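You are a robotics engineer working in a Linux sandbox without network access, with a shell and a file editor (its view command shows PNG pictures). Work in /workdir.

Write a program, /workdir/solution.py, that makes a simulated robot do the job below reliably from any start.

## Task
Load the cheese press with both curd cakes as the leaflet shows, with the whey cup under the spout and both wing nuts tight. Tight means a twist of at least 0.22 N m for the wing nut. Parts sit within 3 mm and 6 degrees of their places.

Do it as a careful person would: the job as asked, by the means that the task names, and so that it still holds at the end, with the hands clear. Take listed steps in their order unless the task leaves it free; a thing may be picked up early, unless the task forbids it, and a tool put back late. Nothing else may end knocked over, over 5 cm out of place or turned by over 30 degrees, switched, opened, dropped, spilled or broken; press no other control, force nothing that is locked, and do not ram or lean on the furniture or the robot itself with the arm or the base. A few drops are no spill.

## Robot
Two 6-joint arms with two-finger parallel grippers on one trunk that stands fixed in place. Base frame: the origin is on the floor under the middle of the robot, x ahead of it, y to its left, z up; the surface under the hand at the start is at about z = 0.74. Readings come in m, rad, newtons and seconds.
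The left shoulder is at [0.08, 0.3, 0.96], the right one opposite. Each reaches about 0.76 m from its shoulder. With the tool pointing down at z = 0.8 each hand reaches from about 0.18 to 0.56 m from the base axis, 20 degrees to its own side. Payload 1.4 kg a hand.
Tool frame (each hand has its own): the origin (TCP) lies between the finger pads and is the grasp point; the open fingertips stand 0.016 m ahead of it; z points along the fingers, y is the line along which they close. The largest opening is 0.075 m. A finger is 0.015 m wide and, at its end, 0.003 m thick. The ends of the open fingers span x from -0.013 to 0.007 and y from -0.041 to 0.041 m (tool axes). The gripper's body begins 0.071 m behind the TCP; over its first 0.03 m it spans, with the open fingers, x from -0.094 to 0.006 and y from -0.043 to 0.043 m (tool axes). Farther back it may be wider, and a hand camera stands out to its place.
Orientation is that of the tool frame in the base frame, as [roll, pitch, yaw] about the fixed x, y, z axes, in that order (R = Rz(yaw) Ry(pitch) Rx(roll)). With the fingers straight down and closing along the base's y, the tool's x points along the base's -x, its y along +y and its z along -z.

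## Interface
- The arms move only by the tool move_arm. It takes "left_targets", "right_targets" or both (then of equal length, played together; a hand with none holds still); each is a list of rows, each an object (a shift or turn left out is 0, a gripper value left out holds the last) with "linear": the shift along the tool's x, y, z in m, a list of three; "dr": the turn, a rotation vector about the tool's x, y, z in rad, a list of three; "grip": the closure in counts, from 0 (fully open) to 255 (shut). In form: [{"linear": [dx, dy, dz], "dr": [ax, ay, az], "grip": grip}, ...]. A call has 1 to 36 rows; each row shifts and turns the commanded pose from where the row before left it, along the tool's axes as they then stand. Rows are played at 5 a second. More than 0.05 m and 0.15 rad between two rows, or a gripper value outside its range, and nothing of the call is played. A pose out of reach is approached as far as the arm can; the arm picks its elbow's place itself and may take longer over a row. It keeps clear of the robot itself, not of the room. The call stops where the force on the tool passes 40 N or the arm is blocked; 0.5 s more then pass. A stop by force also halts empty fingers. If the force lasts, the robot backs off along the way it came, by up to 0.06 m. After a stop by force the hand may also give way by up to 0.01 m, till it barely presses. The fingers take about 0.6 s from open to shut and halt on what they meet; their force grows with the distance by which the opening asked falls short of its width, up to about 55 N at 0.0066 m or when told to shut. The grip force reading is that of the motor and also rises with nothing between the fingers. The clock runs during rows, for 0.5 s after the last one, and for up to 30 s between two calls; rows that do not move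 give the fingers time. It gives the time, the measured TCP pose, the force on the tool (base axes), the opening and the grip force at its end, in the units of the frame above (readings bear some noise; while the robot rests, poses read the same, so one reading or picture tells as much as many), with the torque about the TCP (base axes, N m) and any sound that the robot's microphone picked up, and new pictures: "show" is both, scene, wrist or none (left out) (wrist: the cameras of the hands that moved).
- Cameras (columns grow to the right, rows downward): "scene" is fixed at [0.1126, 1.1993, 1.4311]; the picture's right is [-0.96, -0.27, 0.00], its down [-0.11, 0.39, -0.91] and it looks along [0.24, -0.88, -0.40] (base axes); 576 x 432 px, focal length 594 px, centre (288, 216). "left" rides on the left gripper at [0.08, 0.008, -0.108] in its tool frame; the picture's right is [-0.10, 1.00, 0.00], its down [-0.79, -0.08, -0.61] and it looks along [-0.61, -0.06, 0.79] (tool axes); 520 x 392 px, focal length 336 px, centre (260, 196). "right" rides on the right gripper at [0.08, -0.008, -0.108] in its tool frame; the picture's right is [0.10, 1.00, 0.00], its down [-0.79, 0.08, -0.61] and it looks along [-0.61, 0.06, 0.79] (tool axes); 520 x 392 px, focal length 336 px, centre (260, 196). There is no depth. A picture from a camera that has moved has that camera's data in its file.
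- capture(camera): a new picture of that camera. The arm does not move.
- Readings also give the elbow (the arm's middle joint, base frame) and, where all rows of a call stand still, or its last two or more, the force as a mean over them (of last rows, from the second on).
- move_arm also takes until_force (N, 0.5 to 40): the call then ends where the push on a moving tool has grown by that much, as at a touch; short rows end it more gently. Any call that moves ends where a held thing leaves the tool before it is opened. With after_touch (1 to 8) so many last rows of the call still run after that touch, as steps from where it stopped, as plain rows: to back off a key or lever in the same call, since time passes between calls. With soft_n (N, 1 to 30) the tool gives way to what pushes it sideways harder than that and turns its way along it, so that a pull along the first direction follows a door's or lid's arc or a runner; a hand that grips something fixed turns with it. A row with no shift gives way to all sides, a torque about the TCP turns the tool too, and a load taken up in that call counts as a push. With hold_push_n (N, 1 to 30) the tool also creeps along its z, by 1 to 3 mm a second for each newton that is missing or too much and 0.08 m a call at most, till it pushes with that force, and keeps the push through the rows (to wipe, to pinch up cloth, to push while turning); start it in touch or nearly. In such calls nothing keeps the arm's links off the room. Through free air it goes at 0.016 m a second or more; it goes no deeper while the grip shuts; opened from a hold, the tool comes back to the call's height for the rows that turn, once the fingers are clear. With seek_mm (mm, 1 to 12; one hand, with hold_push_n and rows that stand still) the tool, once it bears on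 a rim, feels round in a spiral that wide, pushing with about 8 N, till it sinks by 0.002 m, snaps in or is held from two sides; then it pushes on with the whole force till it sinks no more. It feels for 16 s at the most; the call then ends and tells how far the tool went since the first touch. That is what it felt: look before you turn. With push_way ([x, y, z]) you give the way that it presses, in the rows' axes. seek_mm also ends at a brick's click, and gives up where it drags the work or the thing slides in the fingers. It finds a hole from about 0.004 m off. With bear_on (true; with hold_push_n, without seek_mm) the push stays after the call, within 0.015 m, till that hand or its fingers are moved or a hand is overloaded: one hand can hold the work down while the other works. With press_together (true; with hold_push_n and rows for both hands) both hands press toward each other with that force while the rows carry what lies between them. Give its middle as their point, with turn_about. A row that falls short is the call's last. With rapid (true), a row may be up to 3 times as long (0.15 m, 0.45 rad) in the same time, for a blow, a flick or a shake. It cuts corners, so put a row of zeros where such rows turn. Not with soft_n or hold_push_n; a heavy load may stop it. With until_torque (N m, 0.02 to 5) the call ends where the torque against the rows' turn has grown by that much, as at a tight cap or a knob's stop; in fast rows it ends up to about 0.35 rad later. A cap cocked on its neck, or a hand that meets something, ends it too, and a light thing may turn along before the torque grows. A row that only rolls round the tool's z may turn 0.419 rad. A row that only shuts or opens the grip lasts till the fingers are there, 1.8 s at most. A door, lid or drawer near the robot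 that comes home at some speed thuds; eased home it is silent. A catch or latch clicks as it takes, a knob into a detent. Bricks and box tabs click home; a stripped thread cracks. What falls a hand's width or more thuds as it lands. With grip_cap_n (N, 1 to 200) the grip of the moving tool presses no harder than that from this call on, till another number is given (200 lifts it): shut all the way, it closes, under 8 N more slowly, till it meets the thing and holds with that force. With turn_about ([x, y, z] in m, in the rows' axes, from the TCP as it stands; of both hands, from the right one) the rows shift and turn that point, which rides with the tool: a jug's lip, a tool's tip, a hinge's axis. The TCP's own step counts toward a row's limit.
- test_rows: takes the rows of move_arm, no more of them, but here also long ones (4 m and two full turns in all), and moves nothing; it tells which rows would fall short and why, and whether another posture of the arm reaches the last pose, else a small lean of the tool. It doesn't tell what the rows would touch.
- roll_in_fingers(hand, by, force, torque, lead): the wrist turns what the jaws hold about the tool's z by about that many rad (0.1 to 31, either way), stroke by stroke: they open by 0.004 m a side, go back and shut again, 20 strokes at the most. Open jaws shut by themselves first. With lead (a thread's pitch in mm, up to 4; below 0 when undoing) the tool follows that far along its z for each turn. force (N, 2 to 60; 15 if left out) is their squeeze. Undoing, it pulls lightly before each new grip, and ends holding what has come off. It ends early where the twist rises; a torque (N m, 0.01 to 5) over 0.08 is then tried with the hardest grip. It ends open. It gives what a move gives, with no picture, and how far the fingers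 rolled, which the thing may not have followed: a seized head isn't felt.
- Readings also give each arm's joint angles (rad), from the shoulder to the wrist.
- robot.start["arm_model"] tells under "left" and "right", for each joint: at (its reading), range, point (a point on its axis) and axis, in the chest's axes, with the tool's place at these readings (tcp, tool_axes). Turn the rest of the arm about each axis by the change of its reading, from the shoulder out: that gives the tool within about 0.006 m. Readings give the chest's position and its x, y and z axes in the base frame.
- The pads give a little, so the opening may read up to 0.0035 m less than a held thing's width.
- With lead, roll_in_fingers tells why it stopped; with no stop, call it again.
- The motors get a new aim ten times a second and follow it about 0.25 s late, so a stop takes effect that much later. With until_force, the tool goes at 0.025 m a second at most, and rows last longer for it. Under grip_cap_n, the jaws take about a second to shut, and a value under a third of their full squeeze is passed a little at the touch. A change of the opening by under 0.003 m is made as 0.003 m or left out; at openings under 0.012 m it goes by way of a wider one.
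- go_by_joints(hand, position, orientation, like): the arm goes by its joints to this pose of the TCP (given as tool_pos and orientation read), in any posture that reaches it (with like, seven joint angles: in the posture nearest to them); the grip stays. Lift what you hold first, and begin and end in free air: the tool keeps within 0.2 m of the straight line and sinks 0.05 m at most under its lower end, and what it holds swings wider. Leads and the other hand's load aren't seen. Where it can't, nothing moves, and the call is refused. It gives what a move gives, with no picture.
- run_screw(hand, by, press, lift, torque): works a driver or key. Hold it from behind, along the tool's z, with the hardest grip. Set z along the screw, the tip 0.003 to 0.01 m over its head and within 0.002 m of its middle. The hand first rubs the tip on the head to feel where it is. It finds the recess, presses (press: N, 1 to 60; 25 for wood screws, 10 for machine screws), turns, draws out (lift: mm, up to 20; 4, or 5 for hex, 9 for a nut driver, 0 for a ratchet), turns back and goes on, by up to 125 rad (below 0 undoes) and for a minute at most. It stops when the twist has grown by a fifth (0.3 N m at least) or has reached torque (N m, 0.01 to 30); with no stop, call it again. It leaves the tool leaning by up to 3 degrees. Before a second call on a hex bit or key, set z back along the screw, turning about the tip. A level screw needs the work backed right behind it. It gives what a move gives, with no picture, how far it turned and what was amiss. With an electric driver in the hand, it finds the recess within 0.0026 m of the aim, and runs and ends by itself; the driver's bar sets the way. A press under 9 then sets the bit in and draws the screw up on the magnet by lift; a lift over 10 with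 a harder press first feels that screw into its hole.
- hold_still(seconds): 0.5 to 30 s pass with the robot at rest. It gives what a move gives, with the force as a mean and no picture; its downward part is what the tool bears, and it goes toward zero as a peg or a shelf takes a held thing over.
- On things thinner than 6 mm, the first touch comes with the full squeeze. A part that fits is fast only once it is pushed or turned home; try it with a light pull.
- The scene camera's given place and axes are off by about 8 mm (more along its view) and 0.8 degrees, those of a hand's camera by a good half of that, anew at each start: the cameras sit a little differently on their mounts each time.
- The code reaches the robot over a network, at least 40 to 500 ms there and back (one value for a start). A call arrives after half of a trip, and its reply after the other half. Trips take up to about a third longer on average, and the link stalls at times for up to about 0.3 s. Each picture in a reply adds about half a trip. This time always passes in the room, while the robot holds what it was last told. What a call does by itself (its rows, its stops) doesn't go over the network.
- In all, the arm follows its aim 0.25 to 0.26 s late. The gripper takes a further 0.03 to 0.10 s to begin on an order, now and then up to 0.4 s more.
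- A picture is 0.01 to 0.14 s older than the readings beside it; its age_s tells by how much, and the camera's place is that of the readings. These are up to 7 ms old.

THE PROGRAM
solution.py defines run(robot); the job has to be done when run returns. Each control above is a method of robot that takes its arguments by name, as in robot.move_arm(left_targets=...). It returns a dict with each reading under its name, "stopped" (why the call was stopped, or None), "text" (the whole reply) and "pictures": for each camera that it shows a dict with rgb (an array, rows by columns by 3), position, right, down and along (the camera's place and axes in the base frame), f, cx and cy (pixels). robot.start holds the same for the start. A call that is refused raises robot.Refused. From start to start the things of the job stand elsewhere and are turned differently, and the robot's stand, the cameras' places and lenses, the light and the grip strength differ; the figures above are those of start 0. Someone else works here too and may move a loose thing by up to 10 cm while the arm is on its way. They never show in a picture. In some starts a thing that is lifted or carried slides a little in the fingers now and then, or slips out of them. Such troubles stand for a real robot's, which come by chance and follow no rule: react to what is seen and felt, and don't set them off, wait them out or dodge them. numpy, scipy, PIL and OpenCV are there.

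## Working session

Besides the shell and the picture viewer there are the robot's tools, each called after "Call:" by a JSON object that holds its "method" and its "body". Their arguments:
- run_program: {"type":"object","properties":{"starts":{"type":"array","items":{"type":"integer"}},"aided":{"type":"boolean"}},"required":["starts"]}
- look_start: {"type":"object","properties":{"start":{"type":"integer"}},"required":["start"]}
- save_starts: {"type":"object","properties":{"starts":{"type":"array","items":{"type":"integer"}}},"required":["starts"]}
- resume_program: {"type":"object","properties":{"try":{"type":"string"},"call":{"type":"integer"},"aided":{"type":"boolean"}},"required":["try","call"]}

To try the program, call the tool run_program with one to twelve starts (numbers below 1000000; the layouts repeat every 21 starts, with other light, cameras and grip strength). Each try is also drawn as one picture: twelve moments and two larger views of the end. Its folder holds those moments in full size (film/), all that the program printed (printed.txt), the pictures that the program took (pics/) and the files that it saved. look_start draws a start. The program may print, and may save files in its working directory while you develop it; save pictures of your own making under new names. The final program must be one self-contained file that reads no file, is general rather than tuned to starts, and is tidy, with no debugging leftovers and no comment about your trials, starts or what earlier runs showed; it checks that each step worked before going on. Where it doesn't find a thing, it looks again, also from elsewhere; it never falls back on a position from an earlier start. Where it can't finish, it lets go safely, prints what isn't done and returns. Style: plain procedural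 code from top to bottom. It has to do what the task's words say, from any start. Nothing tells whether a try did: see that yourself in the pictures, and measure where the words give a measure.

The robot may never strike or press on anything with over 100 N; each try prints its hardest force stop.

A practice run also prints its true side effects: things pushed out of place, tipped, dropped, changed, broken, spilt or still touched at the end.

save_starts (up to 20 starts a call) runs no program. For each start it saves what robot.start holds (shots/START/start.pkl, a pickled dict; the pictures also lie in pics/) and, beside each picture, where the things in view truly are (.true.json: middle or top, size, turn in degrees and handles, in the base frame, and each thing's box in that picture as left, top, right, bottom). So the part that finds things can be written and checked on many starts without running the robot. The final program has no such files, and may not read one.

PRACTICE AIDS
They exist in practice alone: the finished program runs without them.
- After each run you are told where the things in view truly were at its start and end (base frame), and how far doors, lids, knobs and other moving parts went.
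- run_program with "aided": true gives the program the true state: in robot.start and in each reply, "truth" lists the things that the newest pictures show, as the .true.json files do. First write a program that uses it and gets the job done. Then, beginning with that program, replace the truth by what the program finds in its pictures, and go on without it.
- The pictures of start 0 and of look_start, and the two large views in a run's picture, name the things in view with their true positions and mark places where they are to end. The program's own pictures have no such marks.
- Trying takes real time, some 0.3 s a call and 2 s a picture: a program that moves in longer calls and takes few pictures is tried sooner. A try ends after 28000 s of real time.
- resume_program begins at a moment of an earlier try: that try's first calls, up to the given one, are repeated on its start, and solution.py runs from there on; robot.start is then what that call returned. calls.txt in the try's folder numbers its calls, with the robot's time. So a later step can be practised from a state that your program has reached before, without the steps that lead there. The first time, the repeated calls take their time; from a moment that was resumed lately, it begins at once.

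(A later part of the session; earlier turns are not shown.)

```bash
cd /workdir; cat dev/src/47_fallen.py dev/src/50_motion.py
```

```text
# ---------------------------------------------------------------- searching for what has fallen

TUMBLED = np.array([0.003, 0.003, 0.003, 0.1, 0.1, 0.1])
ON_SIDE = dict(cup=90, mould=90, cake=90, follower=110, nut=125)  # tilts, in degrees
TILE = 44


def attitudes(kind):
    """The ways in which a dropped part may come to rest, with its middle at the origin."""
    shape = SHAPES[kind]
    if kind in ON_SIDE:
        tilts = [(angle, 0, 0) for angle in sorted({0, 22, 44, 66, 90, ON_SIDE[kind], 180 * (kind != 'cake')})]
    else:
        tilts = [(0, angle, 0) for angle in (0, 8, 16, 26)]
    middle = (shape.low + shape.high) / 2
    yaws = np.linspace(0, 2 * np.pi, int(650 * np.max(shape.high - middle)) + 4, endpoint=False)
    return [upright(0, 0, 0, yaw) @ frame(turn=np.radians(tilt)) @ frame(-middle) for tilt in tilts
            for yaw in (yaws if PATTERNS[kind].period or tilt[0] % 180 else [0])]


def cells_of(points):
    """Indices of the cells of the plan under some points."""
    cells = np.round((points[..., :2] - PLAN[0, 0]) / CELL).astype(int)
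    return tuple(np.moveaxis(np.clip(cells, 0, np.subtract(PLAN.shape[:2], 1)), -1, 0))


def relief(apart_from):
    """How high the table, or what stands on it, reaches in each cell of the plan: as it is, and with hollows filled."""
    heights = np.full(PLAN.shape[:2], TABLE, np.float32)
    for thing in world.things:
        if thing is not apart_from and not thing.holder:
            points = carry(thing.pose, np.vstack([thing.shape.skin, thing.shape.points]))
            np.maximum.at(heights, cells_of(points), points[:, 2])
    heights[heights > TABLE + ROD_TOP - 0.01] = TABLE
    return [cv2.morphologyEx(heights, cv2.MORPH_CLOSE, cv2.getStructuringElement(cv2.MORPH_ELLIPSE, (size, size)))
            for size in (5, 21)]


def unexplained(view, apart_from):
    """The edges of a view, less clutter and less those of known things, and where the hand leaves it free."""
    known = np.zeros(view.maps.shape[1:], np.uint8)
    for thing in world.things:
        if thing is not apart_from and not thing.holder:
            seen = inv(camera_of(view)) @ thing.pose
            points, ways = visible_edges(view, thing.shape, seen, blockers(view, thing, False))
            pixels, normals, _ = image_edges(view, seen, points, ways)
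            known[(way_index(normals), *np.round(pixels).astype(int).T[::-1])] = 1
    known = [cv2.dilate(layer, np.ones((9, 9))) for layer in known | np.roll(known, 1, 0) | np.roll(known, -1, 0)]
    edges = view.maps[1] / np.float32(255)
    edges = (edges - 0.7 * np.roll(edges, WAYS // 2, 0)) * (1 - np.array(known))
    free = np.pad(np.ones(view.size[::-1] - 2, np.uint8), 1)
    for shape, at in hand_parts(view.opening)[:3]:
        corners = project(view, carry(inv(mount_of(view.arm)) @ at, shape.skin))
        cv2.fillConvexPoly(free, cv2.convexHull(corners.astype(np.int32)), 0)
    return Record(view=view, from_base=inv(camera_of(view)), free=cv2.erode(free, np.ones((7, 7))),
                  edges=np.array([cv2.GaussianBlur(cv2.dilate(layer, np.ones((3, 3))), (0, 0), 1.3) for layer in edges]))


def pixels_at(rest, points):
    """Rows and columns at which points of the base frame show."""
    pixels = np.clip(np.round(project(rest.view, carry(rest.from_base, points))), 0, rest.view.size - 1)
    return tuple(np.moveaxis(pixels.astype(int), -1, 0)[::-1])


def match_tile(cells, heights, filled, attitude, thing, rests):
    """Drop a thing in one attitude on some cells; gives the pose that the pictures bear out best."""
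    skin = carry(attitude, thing.shape.skin[::len(thing.shape.skin) // 150 + 1])
    level = (heights[cells_of(cells[:, None] + skin[:, :2])] - skin[:, 2]).max(1)
    places = np.vstack([np.c_[cells, level - sunk][level - sunk + skin[:, 2].min() > TABLE - 0.001]
                        for sunk in (0, 0.006, 0.012)])
    middle, matched, tinted, count = shifted(attitude, np.median(places, axis=0)), 0, 0, 25
    for rest in rests:
        points, ways = visible_edges(rest.view, thing.shape, rest.from_base @ middle, [], whole=True)
        points, ways = [a[np.linspace(0, len(a) - 1, 48).astype(int)] for a in (points, ways)]
        way = way_index(image_edges(rest.view, rest.from_base @ middle, points, ways)[1])
        outer, inner = [places[:, None] + size * carry(attitude, points) for size in (1, 0.6)]
        at = pixels_at(rest, outer)
        shown = rest.free[at] * (outer[..., 2] > filled[cells_of(outer)] - 0.003)
        matched += (rest.edges[(way, *at)] * shown).sum(1)
        tinted += (rest.view.colours[PATTERNS[thing.kind].colour][pixels_at(rest, inner)] / 255 * shown).sum(1)
        count = count + shown.sum(1)
    score = matched / count * (0.3 + tinted / count)
    return score.max(), shifted(attitude, places[score.argmax()])


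def weigh_pose(views, thing, pose):
    """Fit one pose to the nearest views; its evidence is how many more edges match than would by chance."""
    views = sorted(views, key=lambda view: norm(camera_of(view)[:3, 3] - pose[:3, 3]))
    for spread in (TUMBLED, TUMBLED / 2):
        prior, evidence, used = np.diag(np.square(spread)), 0, 0
        for view in views:
            seen = inv(camera_of(view)) @ pose
            fit = used < 4 and fit_edges(view, thing.shape, seen, prior + 16 * MISFIT, blockers(view, thing, False))
            if fit:
                evidence, used = evidence + fit.count * (fit.share - 0.48), used + 1
            if fit and fit.share > 0.45:
                gain = prior @ inv(np.eye(6) + fit.info @ (prior + 16 * MISFIT))
                prior, pose = prior - gain @ fit.info @ prior, pose @ frame(*(gain @ fit.pull).reshape(2, 3))
    return Record(evidence=evidence, pose=pose)


def search_fallen(views, thing, likely):
    """The best pose for a thing that may lie anyhow on the table or on other things, or at some likely places."""
    (heights, filled), rests, found = relief(thing), [unexplained(view, thing) for view in views], []
    for i, j in np.ndindex(PLAN.shape[0] // TILE + 1, PLAN.shape[1] // TILE + 1):
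        cells = PLAN[i * TILE:(i + 1) * TILE:2, j * TILE:(j + 1) * TILE:2].reshape(-1, 2)
        cells = cells[cdist(cells, [arm.base[:2] for arm in world.arms]).min(1) < 0.63]
        points = np.c_[cells, filled[cells_of(cells)] + 0.01]
        worth = [rest.free[pixels_at(rest, points)] @ np.clip(1.4 - 2 * norm(carry(rest.from_base, points), axis=1), 0, 1)
                 for rest in rests]
        best = [rests[k] for k in np.argsort(worth)[::-1][:3] if worth[k] > 40]
        if best:
            matches = [match_tile(cells, heights, filled, attitude, thing, best) for attitude in attitudes(thing.kind)]
            found += sorted(matches, key=lambda match: -match[0])[:16]
    starts = likely + [pose for _, pose in sorted(found, key=lambda match: -match[0])[:48]]
    places, random = [Record(evidence=0, pose=thing.pose)], np.random.default_rng(0)
    middle = frame((thing.shape.low + thing.shape.high) / 2)
    for _ in range(4):
        places = sorted(places + [weigh_pose(views, thing, pose) for pose in starts], key=lambda place: -place.evidence)
        starts = [place.pose @ middle @ frame(*random.normal(0, TUMBLED * (1, 1, 1, 2, 2, 2)).reshape(2, 3)) @ inv(middle)
                  for place in places[:4] * 4]
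    return places


# ---------------------------------------------------------------- moving

def play(arm, aims, grip=None, **options):
    """Send joint aims as rows, in as many calls as it takes."""
    rows = []
    for aim in aims:
        ends = chain(arm, np.array([arm.aim, aim]))[0]
        whole = inv(ends[0]) @ ends[1]
        parts = int(max(norm(whole[:3, 3]) / 0.047, norm(turn_of(whole)) / 0.14)) + 1
        poses = chain(arm, np.linspace(arm.aim, aim, parts + 1))[0]
        rows += [dict(linear=step[:3, 3].tolist(), dr=turn_of(step).tolist()) for step in inv(poses[:-1]) @ poses[1:]]
        arm.aim = aim
    if grip is not None:
        rows[0]['grip'] = grip
    for part in np.array_split(rows, (len(rows) + 35) // 36):
        take_reading(world.robot.move_arm(**{arm.name + '_targets': list(part)}, **options))
        stopped, short = world.reading['stopped'], 'out of reach' in world.reading['text']
        if stopped or short:
            arm.aim, arm.astray = (arm.q, 0) if stopped else (led(arm, arm.q, 0), 3)
            if grip is None:
                kind = Slipped if 'left the tool' in (stopped or '') else Trouble
                raise kind(f"the {arm.name} arm {stopped or 'fell short of its aim'}")


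def drive_terms(arm, q, way):
    lever, one = gravity_levers(arm, q), np.ones_like(q)
    load = -WEIGHTS[arm.held.kind] * gravity_levers(arm, q, arm.held.pose[:3, 3]) if arm.held else 0 * q
    return np.stack([one, lever, q - (0, 0.4, 1.5, 0.6, 1.57, 0), load, way * one, way * np.abs(lever), one, way * one], -1)


def led(arm, q, way):
    """The aim that brings the joints to q, where each moves the given way."""
    return q + (drive_terms(arm, q, way) * arm.drive).sum(-1)


def refresh_drive(arm, terms, kept):
    """Forget some terms of the lead, in part."""
    scale = np.ones((6, 8))
    scale[:, terms] = np.reshape(kept, (-1, 1))
    arm.drive = DRIVE_USUAL + (arm.drive - DRIVE_USUAL) * scale
    arm.drive_cov = (arm.drive_cov * scale[:, None] * scale[..., None]
                     + np.eye(8) * ((1 - scale ** 2) * DRIVE_SPREAD ** 2)[:, None])


def learn_drive(arm, aim, way, stuck):
    terms = drive_terms(arm, arm.q, way) * np.abs(way)[:, None]
    spread = np.einsum('jab,jb->ja', arm.drive_cov, terms)
    gain = spread / ((spread * terms).sum(1) + 0.0012 ** 2)[:, None]
    arm.drive += gain * (aim + 0.002 * way * stuck - led(arm, arm.q, way))[:, None]
    arm.drive_cov -= gain[..., None] * spread[:, None]


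def follow(arm, path, step=0.025, free=True, **options):
    """Go through true joint angles.  Each aim leads by the friction of the joints that move,
    and the last one lets them rest.  What is missed in free air improves that lead,
    or shows where the robot has its aim after a row fell short."""
    goals = [arm.q] + [q - joint_errors(arm, q) for q in path]
    change = np.abs(goals[-1] - goals[0])
    refresh_drive(arm, slice(6, 8), 0.96 * np.exp(-change / 0.2 - norm(change) / 0.8))
    aims, way = [], np.zeros(6)
    for start, end in zip(goals, goals[1:]):
        before, way = way, np.where(np.abs(end - start) > 0.0008, np.sign(end - start), 0)
        if (way != before).any():
            aims.append(led(arm, start, 0.75 * way))
        ends = chain(arm, np.array([start, end]))[0]
        whole = inv(ends[0]) @ ends[1]
        count = int(max(norm(whole[:3, 3]), 0.25 * norm(turn_of(whole))) / step) + 1
        aims += list(led(arm, np.linspace(start, end, count + 1)[1:], way))
    play(arm, aims + aims[-1:] * 2 + [led(arm, goals[-1], 0)], **options)
    if free and arm.astray:
        arm.aim, arm.astray = arm.aim + np.abs(way) * (arm.q - goals[-1]), arm.astray - 1
    elif free:
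        if np.abs(goals[-1] - arm.q).max() > 0.08:
            raise Trouble(f'the {arm.name} arm did not get to where it was sent')
        learn_drive(arm, aims[-1], way, arm.q == goals[0])


def through(arm, poses, near=None):
    """Joint angles for a row of tool poses."""
    path, room = solve_joints(arm, poses, joints_of(arm) if near is None else near)
    if room.min() < -0.5:
        raise Trouble(f'the {arm.name} arm cannot reach that far')
    return path


def straight(arm, pose):
    """Joint angles along the straight way of the tool to a pose."""
    now = tool_of(arm)
    shift, turn = pose[:3, 3] - now[:3, 3], turn_of(pose @ inv(now))
    count = int(max(norm(shift), 0.2 * norm(turn)) / 0.02) + 1
    return through(arm, [frame(now[:3, 3] + part * shift, part * turn) @ shifted(now, -now[:3, 3])
                         for part in np.arange(1, count + 1) / count])


def slide(arm, shift, step=0.012, **options):
    follow(arm, straight(arm, shifted(tool_of(arm), shift)), step, **options)


def settle(arm, goal, point, within, weights, tries, free=True):
    """Bring a frame that rides on the tool to its goal, with few joints and those that slip least."""
    for attempt in range(tries + 1):
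        pose, rates = chain(arm, joints_of(arm))
        now = pose @ point
        miss = np.r_[goal[:3, 3] - now[:3, 3], turn_of(goal @ inv(now))] * weights
        if norm(miss) < within or attempt == tries:
            return norm(miss) < 2 * within
        rates[:3] += np.cross(rates[3:].T, now[:3, 3] - pose[:3, 3]).T
        rates *= np.array(weights)[:, None]
        choices = []
        for used in (np.arange(1, 64)[:, None] >> np.arange(6)) & 1:
            part = rates * used
            change = np.linalg.solve(part.T @ part + 1e-5 * np.eye(6), part.T @ miss)
            choices.append((norm(part @ change - miss) ** 2 + (0.0013 * norm(part)) ** 2, change))
        cost, change = min(choices, key=lambda choice: choice[0])
        if cost > 1.5 * norm(miss) ** 2 or np.abs(change).max() < 0.0008:
            return norm(miss) < 2 * within
        follow(arm, [joints_of(arm) + change], 0.012, free)


def set_grip(arm, opening, force=200):
    count = int(np.clip(round(255 * (1 - opening / OPEN)), 0, 255))
    play(arm, [arm.aim] * 3, count, grip_cap_n=force)


# ---------------------------------------------------------------- keeping clear

SHELF = model(box(-0.15, 0.19, -0.42, 0.42, TABLE, 0.88, ''), step=0.1)
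ROOM = 0.03


def hand_skin(opening):
    return np.vstack([carry(at, shape.skin) for shape, at in hand_parts(opening)])


def moving_skin(arm):
    load = [carry(arm.held.pose, arm.held.shape.skin)] if arm.held else []
    return np.vstack([hand_skin(arm.opening)] + load)


def scenery(apart_from):
    return [(t.shape, place_of(t)) for t in world.things if t is not apart_from] + [(SHELF, np.eye(4))]


def obstacles(arm):
    """What an arm may run into, as shapes with their poses."""
    other = other_than(arm)
    return scenery(arm.held) + [(shape, tool_of(other) @ at) for shape, at in hand_parts(other.opening)]


def clearance(poses, skin, around):
    """For each tool pose, the gap between the skin and the table or the obstacles, up to ROOM."""
    if len(poses) > 80:
        return np.r_[clearance(poses[:80], skin, around), clearance(poses[80:], skin, around)]
    points = carry(poses, skin)
    gap = np.minimum(points[..., 2].min(1) - TABLE, ROOM)
    for shape, at in around:
        corners = carry(at, np.stack(np.meshgrid(*zip(shape.low, shape.high)), -1).reshape(-1, 3))
        which, point = np.nonzero(((points > corners.min(0) - ROOM) & (points < corners.max(0) + ROOM)).all(2))
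        np.minimum.at(gap, which, distance(shape, carry(inv(at), points[which, point])))
    return gap


def plan_route(arm, goal, margin):
    """Shortest clear way to joint angles, through places above and short of both ends."""
    ends = np.array([joints_of(arm), goal])
    anchors = chain(arm, np.linspace(*ends, 3))[0]
    places = []
    for anchor in anchors:
        inward, backward = unit(np.array([arm.base - anchor[:3, 3], -anchor[:3, 2] - anchor[:3, 0]]) * (1, 1, 0))
        places += [shifted(anchor, up * UP + back) for up in (0, 0.04, 0.09, 0.15, 0.22)
                   for back in (0 * UP, 0.05 * inward, 0.11 * inward, 0.18 * inward, 0.09 * backward) if up or back.any()]
    nodes, room = solve_joints(arm, places)
    nodes = np.vstack([ends, nodes[room > 0]])
    skin, around = moving_skin(arm), obstacles(arm)
    marks = carry(chain(arm, nodes)[0], np.array([(0, 0, 0), (0.1, 0, -0.1), (-0.05, 0.1, -0.1)]))
    lengths = norm(marks[:, None] - marks, axis=3).max(2)
    at_ends = clearance(anchors[::2], skin, around)

    def clear(a, b):
        poses = chain(arm, np.linspace(nodes[a], nodes[b], int(lengths[a, b] / 0.012) + 2))[0]
        away = norm(poses[:, None, :3, 3] - anchors[::2, :3, 3], axis=2)
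        wanted = np.minimum((at_ends - 0.002 + 0.1 * away).min(1), margin)
        return all((clearance(poses[k::3], skin, around) > wanted[k::3]).all() for k in (2, 1, 0) if k < len(poses))

    queue, reached = [(0.0, 0.0, [0])], set()
    while queue:
        _, cost, route = heapq.heappop(queue)
        node = route[-1]
        if node in reached or (node and not clear(*route[-2:])):
            continue
        if node == 1:
            return nodes[route[1:]]
        reached.add(node)
        for onward in set(range(len(nodes))) - reached:
            total = cost + lengths[node, onward] + 0.04
            heapq.heappush(queue, (total + 1.3 * lengths[onward, 1], total, route + [onward]))
    return None


def travel(arm, pose):
    goal, room = solve_joints(arm, pose)
    if room[0] < -0.5:
        raise Trouble(f'the {arm.name} arm cannot reach that far')
    for margin in (0.022, 0.012):
        route = plan_route(arm, goal[0], margin)
        if route is not None:
            return follow(arm, route)
    raise Trouble(f'the {arm.name} arm finds no clear way')


def reachable(arm, poses):
    """The first of some poses that the arm reaches with room to spare, or else the last."""
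    poses = np.array(poses)
    fine = (solve_joints(arm, poses)[1] > 0) & (clearance(poses, moving_skin(arm), obstacles(arm)) > 0.015)
    return poses[fine.argmax()] if fine.any() else poses[-1]
```

```bash
cd /workdir; cat dev/src/60_look.py dev/src/70_plan.py dev/src/80_handle.py
```

```text
# ---------------------------------------------------------------- looking

PRESS_VIEWS = ((0.72, 0.40, 1.00, -0.45, 0.25), (0.62, 0.36, 0.98, 0.0, 0.15), (0.25, 0.40, 0.99, 0.75, 0.35),
               (0.75, 0.42, 0.96, -0.55, 0.7), (0.45, 0.37, 0.95, 0.1, 0.65, 0.3))
TABLE_VIEWS = ((0.30, 0.24, 0.99, 0.0, 0.0), (0.15, 0.44, 0.97, -0.1, 0.2), (-0.25, 0.44, 0.97, 0.0, 0.2),
               (-0.45, 0.27, 0.98, 0.0, 0.0), (-0.05, 0.33, 0.98, 0.0, 0.05))
REST = (-0.05, 0.30, 0.98, 0.0, 0.3)
PARTS = dict(board=1, cake=2, mould=2, follower=2, bar=1, pan=1, cup=1, nut=2)


def take_view(arm):
    return make_view(arm, world.robot.capture(camera=arm.name)['pictures'][arm.name])


def steady_view(arm):
    """A view that is aligned to the press.  If it does not fit, the arm gets time to come to rest."""
    view = take_view(arm)
    if not align(view):
        take_reading(world.robot.hold_still(seconds=1.5))
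        view = take_view(arm)
        align(view)
    return view


def look(arm, *heeded):
    """Measure all that the hand's camera shows, and note how clearly each thing is seen."""
    view = steady_view(arm)
    first = [thing for thing in world.things if thing is world.press or thing.holder or thing in heeded]
    for thing in first:
        thing.share = measure(view, thing, 0.5, True)
    for thing in world.things:
        if thing not in first:
            thing.share = measure(view, thing)
    return view


def sight(arm, thing, *heeded):
    view = look(arm, thing, *heeded)
    if not thing.share:
        thing.lost = not thing.holder
        raise Trouble(f'the {thing.kind} is not where it was')
    return view


def around_shoulder(arm, bearing, reach, height, turn, lean, spin=0.0):
    """A tool pose by its place from the shoulder; angles count toward the robot's middle."""
    heading = -arm.side * bearing
    position = (arm.base[0] + reach * np.cos(heading), arm.base[1] + reach * np.sin(heading), height)
    return leaning(position, heading - arm.side * turn, lean, arm.side * spin)


def rest(arm):
    pose = around_shoulder(arm, *REST)
    if norm((pose - tool_of(arm))[:3, 3]) > 0.03:
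        travel(arm, pose)


def survey(stations, aside=0.0):
    """Take pictures of the table from high up; the fingers and the press in them calibrate the arms."""
    views = []
    for arm in world.arms:
        for bearing, *station in stations:
            follow(arm, solve_joints(arm, around_shoulder(arm, bearing + aside, *station))[0])
            views.append(take_view(arm))
            measure_fingers(views[-1])
            for place in [] if world.press else search(views[-1:], 'press', slack=4):
                if place.share > 0.65 and not world.press:
                    world.press = add_thing('press', place.pose, STANDING * (6, 6, 1, 1, 1, 1))
            if world.press:
                measure(views[-1], world.press)
        follow(arm, solve_joints(arm, around_shoulder(arm, *REST))[0])
    return views


def floors_for(kind):
    return (TABLE + SHAPES['board'].high[2], TABLE) if kind == 'cake' else (TABLE,)


def find_parts():
    for arm in world.arms:
        measure_fingers(take_view(arm))
        slide(arm, (REST[2] - tool_of(arm)[2, 3]) * UP, 0.025)
    for aside in (0, -0.14, -0.07):
        views = survey(PRESS_VIEWS + TABLE_VIEWS, aside)
        for kind, count in PARTS.items():
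            for floor in floors_for(kind):
                for place in search(views, kind, floor) if world.press and len(all_of(kind)) < count else []:
                    new = all(norm((place.pose - twin.pose)[:2, 3]) > 0.03 for twin in all_of(kind))
                    if new and len(all_of(kind)) < count and place.share > (0.45 if kind == 'board' else 0.58):
                        add_thing(kind, place.pose, STANDING)
        missing = [kind for kind, count in PARTS.items() if len(all_of(kind)) < count and kind != 'board']
        if not missing:
            return
    raise Trouble('not found: ' + ', '.join(missing))


def overlook(arm, point, aside, away):
    """A tool pose from which the camera shows a point over the fingertips, from about so far away."""
    heading = np.arctan2(*(point - arm.base)[1::-1]) + aside
    return reachable(arm, [leaning(point, heading, lean) @ frame((away + more) * np.array([0.44, 0, -0.9]) - arm.mount[:3, 3])
                           for more in (0, 0.04, 0.08, 0.14) for lean in (0.05, 0.25, 0.45, 0.6)])


def spot(thing, views, within, least):
    """Search views for a thing that is not where it was."""
    places = [place for floor in floors_for(thing.kind) for place in search(views, thing.kind, floor, within, apart_from=thing)]
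    best = max([place for place in places if place.share > least], key=lambda place: place.score, default=None)
    if best:
        reset_thing(thing, best.pose, STANDING)
        thing.lost = False
    return best is not None


def find_again(thing):
    """Look for a thing from above its last place, then from around that, then all over the table."""
    point, views = thing.pose[:3, 3], []
    arm = world.arms[int(point[1] < 0)]
    rest(other_than(arm))
    for aside, step in ((0, (0, 0, 0)), (0.5, (0.08, 0, 0)), (-0.5, (-0.08, 0, 0)), (0, (0, 0.1, 0)), (0, (0, -0.1, 0))):
        try:
            travel(arm, overlook(arm, point + step, aside, 0.32))
        except Trouble:
            continue
        views.append(look(arm, thing))
        thing.lost = (thing.share or 0) < 0.7
        if not thing.lost or spot(thing, views, 0.12 + 0.04 * len(views), 0.64):
            return
    rest(arm)
    if not spot(thing, survey(PRESS_VIEWS[:2] + TABLE_VIEWS), 2.0, 0.6):
        raise Trouble(f'the {thing.kind} cannot be found')


# ---------------------------------------------------------------- choosing grips

PAD = np.array([0.003, 0, 0.014])
ANY = np.radians(np.arange(-180, 180, 10))
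LEANS = np.radians(np.arange(10, 66, 5))
BACK = 0.045


def hold(point, width, force, headings=ANY, spare=0.020, squeeze=0.0):
    """A way to hold a part: where the pads go, and from which sides of it the fingers may come."""
    return Record(point=np.array(point, float), width=width, force=force, headings=headings,
                  opening=min(width + spare, OPEN), squeeze=squeeze)


HOLDS = dict(
    cup=[hold((0, 0, 0.024), 0.0488, 12)],
    pan=[hold((-0.056, 0, 0.0058), 0.0238, 200, [0])],
    mould=[hold((0, 0, 0.048), 0.0592, 10)],
    cake=[hold((0, 0, 0.035), 0.051, 3, squeeze=0.005)],
    follower=[hold((0, 0, 0.034), 0.022, 25)],
    bar=[hold((s * -0.055, 0, 0.0058), 0.032, 200, [np.pi * (s < 0)]) for s in SIDES],
    nut=[hold((0, 0, 0.0052), 0.018, 30, np.radians([-10, 0, 10, 170, 180, 190]), 0.024),
         hold((0, 0, 0.009), 0.044, 20, np.radians([-90, 90]))])


def grip_pose(way, heading, lean):
    """The tool in the frame of the part that it holds."""
    return leaning(way.point, heading, lean) @ frame(-PAD)


def backed(pose, by):
    return pose @ frame((0, 0, -by))


def grip_costs(arm, thing, place, grips, rise, opening, slack=0.0):
    """How awkward each grip is where the thing stands at a place, comes from above or goes up."""
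    poses = place @ grips
    stops = np.stack([poses, backed(poses, BACK / 2), backed(poses, BACK), shifted(poses, rise * UP)], 1)
    room = np.full(len(poses), -1.0)
    ahead = np.einsum('ni,ni->n', poses[:, :2, 2], unit(poses[:, :2, 3] - arm.base[:2])) > -0.15
    if ahead.any():
        room[ahead] = solve_joints(arm, stops[ahead])[1].reshape(-1, 4).min(1) + 20 * slack
    costs = np.full(len(poses), np.inf)
    fit = room > 0
    if fit.any():
        skin, around = hand_skin(opening), scenery(thing)
        tips = skin[:, 2] > -0.012
        stops = stops[fit].reshape(-1, 4, 4)
        body = clearance(stops, skin[~tips], around).reshape(-1, 4).min(1)
        body = np.minimum(body, 0.005 + clearance(poses[fit], skin[skin[:, 2] < -0.06], [(thing.shape, place)]))
        ends = clearance(stops, skin[tips], around).reshape(-1, 4).min(1)
        cost = 0.15 / (room[fit] + 0.1) + (0.007 / np.maximum(body, 1e-4)) ** 2 + 0.003 / np.maximum(ends, 1e-4)
        costs[fit] = np.where((body + slack > 0.003) & (ends + slack > 0.001), cost, np.inf)
    return costs


def plan_move(arm, thing, goal, rise, turns):
    """The best grip to carry a thing to a goal, where it may stand at any of some turns."""
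    plans = []
    for way in HOLDS[thing.kind]:
        grips = np.array([grip_pose(way, heading, lean) for lean in LEANS for heading in way.headings])
        taking = grip_costs(arm, thing, thing.pose, grips, 0.025, way.opening).reshape(len(LEANS), -1)
        costs = taking + 0.4 * (LEANS[:, None] - 0.55) ** 2 + 8 * max(-arm.side * thing.pose[1, 3] - 0.05, 0)
        for turn in (0,) if way.headings is ANY or np.isinf(taking).all() else turns:
            putting = grip_costs(arm, thing, goal @ upright(0, 0, 0, turn), grips, rise, way.width + 0.010).reshape(taking.shape)
            total = (costs + (putting.min(1, keepdims=True) if way.headings is ANY else putting)).ravel()
            plans.append(Record(arm=arm, thing=thing, way=way, grip=grips[total.argmin()], turn=turn, cost=total.min()))
    return cheapest(plans)


def cheapest(plans):
    return min(plans, key=lambda plan: plan.cost)


def best_turn(thing, goal, rise, turns):
    """How to turn a thing at its goal, now that it shows how it sits in the fingers."""
    arm = thing.holder
    grips = np.array([upright(0, 0, 0, turn) @ inv(thing.pose) for turn in turns])
    costs = grip_costs(arm, thing, goal, grips, rise, arm.way.width + 0.010, 0.002)
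    if np.isinf(costs).all():
        raise Trouble(f'the {thing.kind} sits badly in the fingers')
    return turns[costs.argmin()]


# ---------------------------------------------------------------- taking and putting

LEVEL = (1, 1, 0.5, 0.025, 0.025, 0.002)
SQUARE = (1, 1, 0.5, 0.04, 0.04, 0.06)
GRIPPED = np.array([0.0004, 0.001, 0.0004, 0.008, 0.02, 0.008])
RELEASED = np.array([0.0008, 0.0008, 0.0015, 0.02, 0.02, 0.01])
ASKEW = np.array([0.002, 0.002, 0.002, 0.05, 0.05, 0.03])


def loose_things():
    return [thing for thing in world.things if thing.kind in HOLDS and not thing.done and not thing.holder]


def shut_on(arm, thing, way):
    if way.squeeze:
        set_grip(arm, way.width - 0.001, way.force)
    set_grip(arm, 0, way.force)
    if abs(arm.opening - way.width + max(way.squeeze, 0.001)) > 0.004:
        raise Trouble(f'the fingers missed the {thing.kind}')
    hand_over(thing, arm)
    arm.way = way
    refresh_drive(arm, slice(3, 4), 0)
    thing.pose = shifted(thing.pose, (0, -carry(thing.pose, way.point[None])[0, 1], 0))
    loosen(thing, GRIPPED, inv(thing.pose))
    if way.squeeze:
        thing.shape = squeezed(thing.shape, thing.pose[1, :3], arm.opening / way.width)


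def rise(arm, by):
    """Lift straight up, also under a load that is heavier than thought."""
    goal = shifted(tool_of(arm), by * UP)
    for _ in range(4):
        follow(arm, straight(arm, goal), 0.012)
        if (goal - tool_of(arm))[2, 3] < 0.005:
            return
    raise Trouble(f'the {arm.name} arm does not come up')


def draw_back(arm, by=BACK):
    follow(arm, straight(arm, backed(tool_of(arm), by)), 0.012, free=False)


def take(plan):
    """Close in on a thing in steps, measuring it at each, and lift it."""
    arm, thing = plan.arm, plan.thing
    rest(other_than(arm))
    set_grip(arm, plan.way.opening)
    grip = thing.pose @ plan.grip
    travel(arm, reachable(arm, [shifted(backed(grip, back), up * UP) for back in (0.10, 0.07, BACK) for up in (0.04, 0.02, 0)]))
    view = sight(arm, thing)
    for other in loose_things():
        if other.share == 0 and norm((other.pose - grip)[:2, 3]) < 0.25:
            spot(other, [view], 0.12, 0.72)
    travel(arm, backed(thing.pose @ plan.grip, BACK))
    sight(arm, thing)
    if np.isinf(grip_costs(arm, thing, thing.pose, plan.grip[None], 0.025, plan.way.opening, 0.002)[0]):
        raise Trouble(f'there is no room to take the {thing.kind} that way')
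    follow(arm, straight(arm, shifted(thing.pose @ plan.grip, 0.004 * UP)), 0.012)
    sight(arm, thing)
    settle(arm, thing.pose @ plan.grip @ frame(PAD), frame(PAD), 0.001, (1, 1, 1, 0.04, 0.04, 0.04), 5)
    thing.source = upright(*thing.pose[:3, 3], yaw_of(thing.pose))
    shut_on(arm, thing, plan.way)
    rise(arm, 0.025)
    sight(arm, thing)


def let_go(arm, height):
    """Open the fingers round a thing that then stands at this height, and draw them back."""
    thing = arm.held
    set_grip(arm, arm.way.width + 0.010)
    hand_over(thing, None)
    loosen(thing, RELEASED)
    thing.pose = shifted(thing.pose, (height - thing.pose[2, 3]) * UP)
    draw_back(arm)


def set_down(thing, place):
    arm = thing.holder
    travel(arm, shifted(place, 0.02 * UP) @ inv(thing.pose))
    look(arm)
    settle(arm, shifted(place, 0.01 * UP), thing.pose, 0.002, LEVEL, 2)
    follow(arm, straight(arm, shifted(place, -0.002 * UP) @ inv(thing.pose)), 0.004, free=False)
    let_go(arm, place[2, 3])
    sight(arm, thing)


def sinking(arm, thing):
    """How the thing moves for each metre that it sinks when the shoulder alone lowers the arm."""
    pose, rates = chain(arm, joints_of(arm))
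    rate = rates[:3, 1] + np.cross(rates[3:, 1], place_of(thing)[:3, 3] - pose[:3, 3])
    return rate / -rate[2], np.eye(6)[1] / -rate[2]


def rod_frame(side, height, yaw=0.0):
    return world.press.pose @ upright(0, side * ROD_Y, height, yaw)


def watch_rod(arm, side):
    """Hold the camera near the top of a rod."""
    top = rod_frame(side, ROD_TOP)[:3, 3]
    travel(arm, reachable(arm, [leaning(top + (-away * np.cos(heading), -away * np.sin(heading), 0.05), heading, lean)
                                for heading in -arm.side * np.radians([70, 60, 50, 40]) for lean in (0.6, 0.75)
                                for away in (0.06, 0.09, 0.12)]))


def seat_in(base, place, mouth, until, within, play=0.0, front=0.0, turns=ANY, rod=0):
    """A seat by its place on a base.  Its mouth is so high, a part is let go so high, has to be
    lined up within so much and has so much play.  It may have to come in from the front,
    or go over a rod, which the other hand's camera then watches."""
    return Record(base=base, place=place, mouth=mouth, until=until, within=within, play=play, front=front,
                  turns=turns, rod=rod, lowest=max(until, 0), rise=mouth - max(until, 0) + 0.015)


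def over_seat(seat, height, turn=0.0):
    return upright(*carry(seat.base.pose, seat.place + height * UP[None])[0], yaw_of(seat.base.pose) + turn)


def line_up(thing, seat, turn, aside):
    """Hold a thing just over the mouth of its seat."""
    arm, weights = thing.holder, SQUARE if len(seat.turns) == 1 else LEVEL
    for _ in range(5):
        if seat.rod:
            look(other_than(arm), thing)
        sight(arm, thing, seat.base)
        goal = shifted(over_seat(seat, seat.mouth, turn), aside - 0.0025 * sinking(arm, thing)[0])
        if settle(arm, goal, thing.pose, seat.within, weights, 0) and norm((place_of(thing) - goal)[:2, 3]) < 1.3 * seat.within:
            return
        settle(arm, goal, thing.pose, 0.8 * seat.within, weights, 4)


def check_seat(arm, thing, seat):
    """Make sure that a thing sits where it belongs, if need be from other sides."""
    look(arm, thing, seat.base)
    for aside in (0, 0.4, -0.4):
        if not thing.share:
            loosen(thing, ASKEW * abs(aside))
            travel(arm, overlook(arm, thing.pose[:3, 3] + thing.shape.high[2] * UP, aside, 0.2))
            look(arm, thing, seat.base)
    thing.lost = not thing.share
    miss = inv(over_seat(seat, 0)) @ thing.pose
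    turned = abs(yaw_of(miss)) if len(seat.turns) == 1 else 0
    if thing.lost or norm(miss[:3, 3]) > 0.003 + seat.play or max(tilt_of(miss), turned) > 0.09:
        raise Trouble(f'the {thing.kind} does not sit in its place')


def sink(thing, seat, turn, aside):
    """Lower a lined-up thing, into a deep seat first only a little; tells whether it went in."""
    arm = thing.holder

    def height():
        return (place_of(thing) - over_seat(seat, 0))[2, 3]

    stages = [(seat.mouth - 0.007, seat.mouth - 0.003)] * (seat.mouth - seat.lowest > 0.012)
    stages.append((seat.until, seat.lowest + min(0.5 * (seat.mouth - seat.lowest), 0.006)))
    for depth, enough in stages:
        start = min(height(), seat.mouth - 0.002)
        entered = joints_of(arm) + sinking(arm, thing)[1] * (height() - start)
        depths = np.linspace(start, depth, int(abs(start - depth) / 0.012) + 2)[1:]
        path = through(arm, [shifted(over_seat(seat, level, turn), aside) @ inv(thing.pose) for level in depths], entered)
        follow(arm, [entered, *path], 0.004, free=False)
        look(arm)
        if height() > enough:
            rise(arm, max(seat.mouth + 0.006 - height(), 0.008))
            return False
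    return True


def put(thing, seat):
    """Lower a held thing into its seat and let go."""
    arm = thing.holder
    turn = best_turn(thing, over_seat(seat, seat.lowest), seat.rise, seat.turns)

    def at(height, short=0.0):
        return over_seat(seat, height, turn) @ frame((-short, 0, 0))

    travel(arm, at(seat.mouth + 0.015, seat.front) @ inv(thing.pose))
    if seat.front:
        sight(arm, thing, seat.base)
        settle(arm, at(seat.mouth + 0.015, seat.front), thing.pose, 0.002, SQUARE, 3)
        follow(arm, straight(arm, at(seat.mouth + 0.012) @ inv(thing.pose)), 0.012)
    if seat.rod:
        watch_rod(other_than(arm), seat.rod)
    for aside in seat.within * 1.5 * np.array([(0, 0, 0), (0, 0, 0), (1, 0, 0), (-1, 0, 0), (0, 1, 0), (0, -1, 0)]):
        line_up(thing, seat, turn, aside)
        if sink(thing, seat, turn, aside):
            let_go(arm, at(0)[2, 3])
            return check_seat(arm, thing, seat)
    raise Trouble(f'the {thing.kind} does not go into its seat')
```

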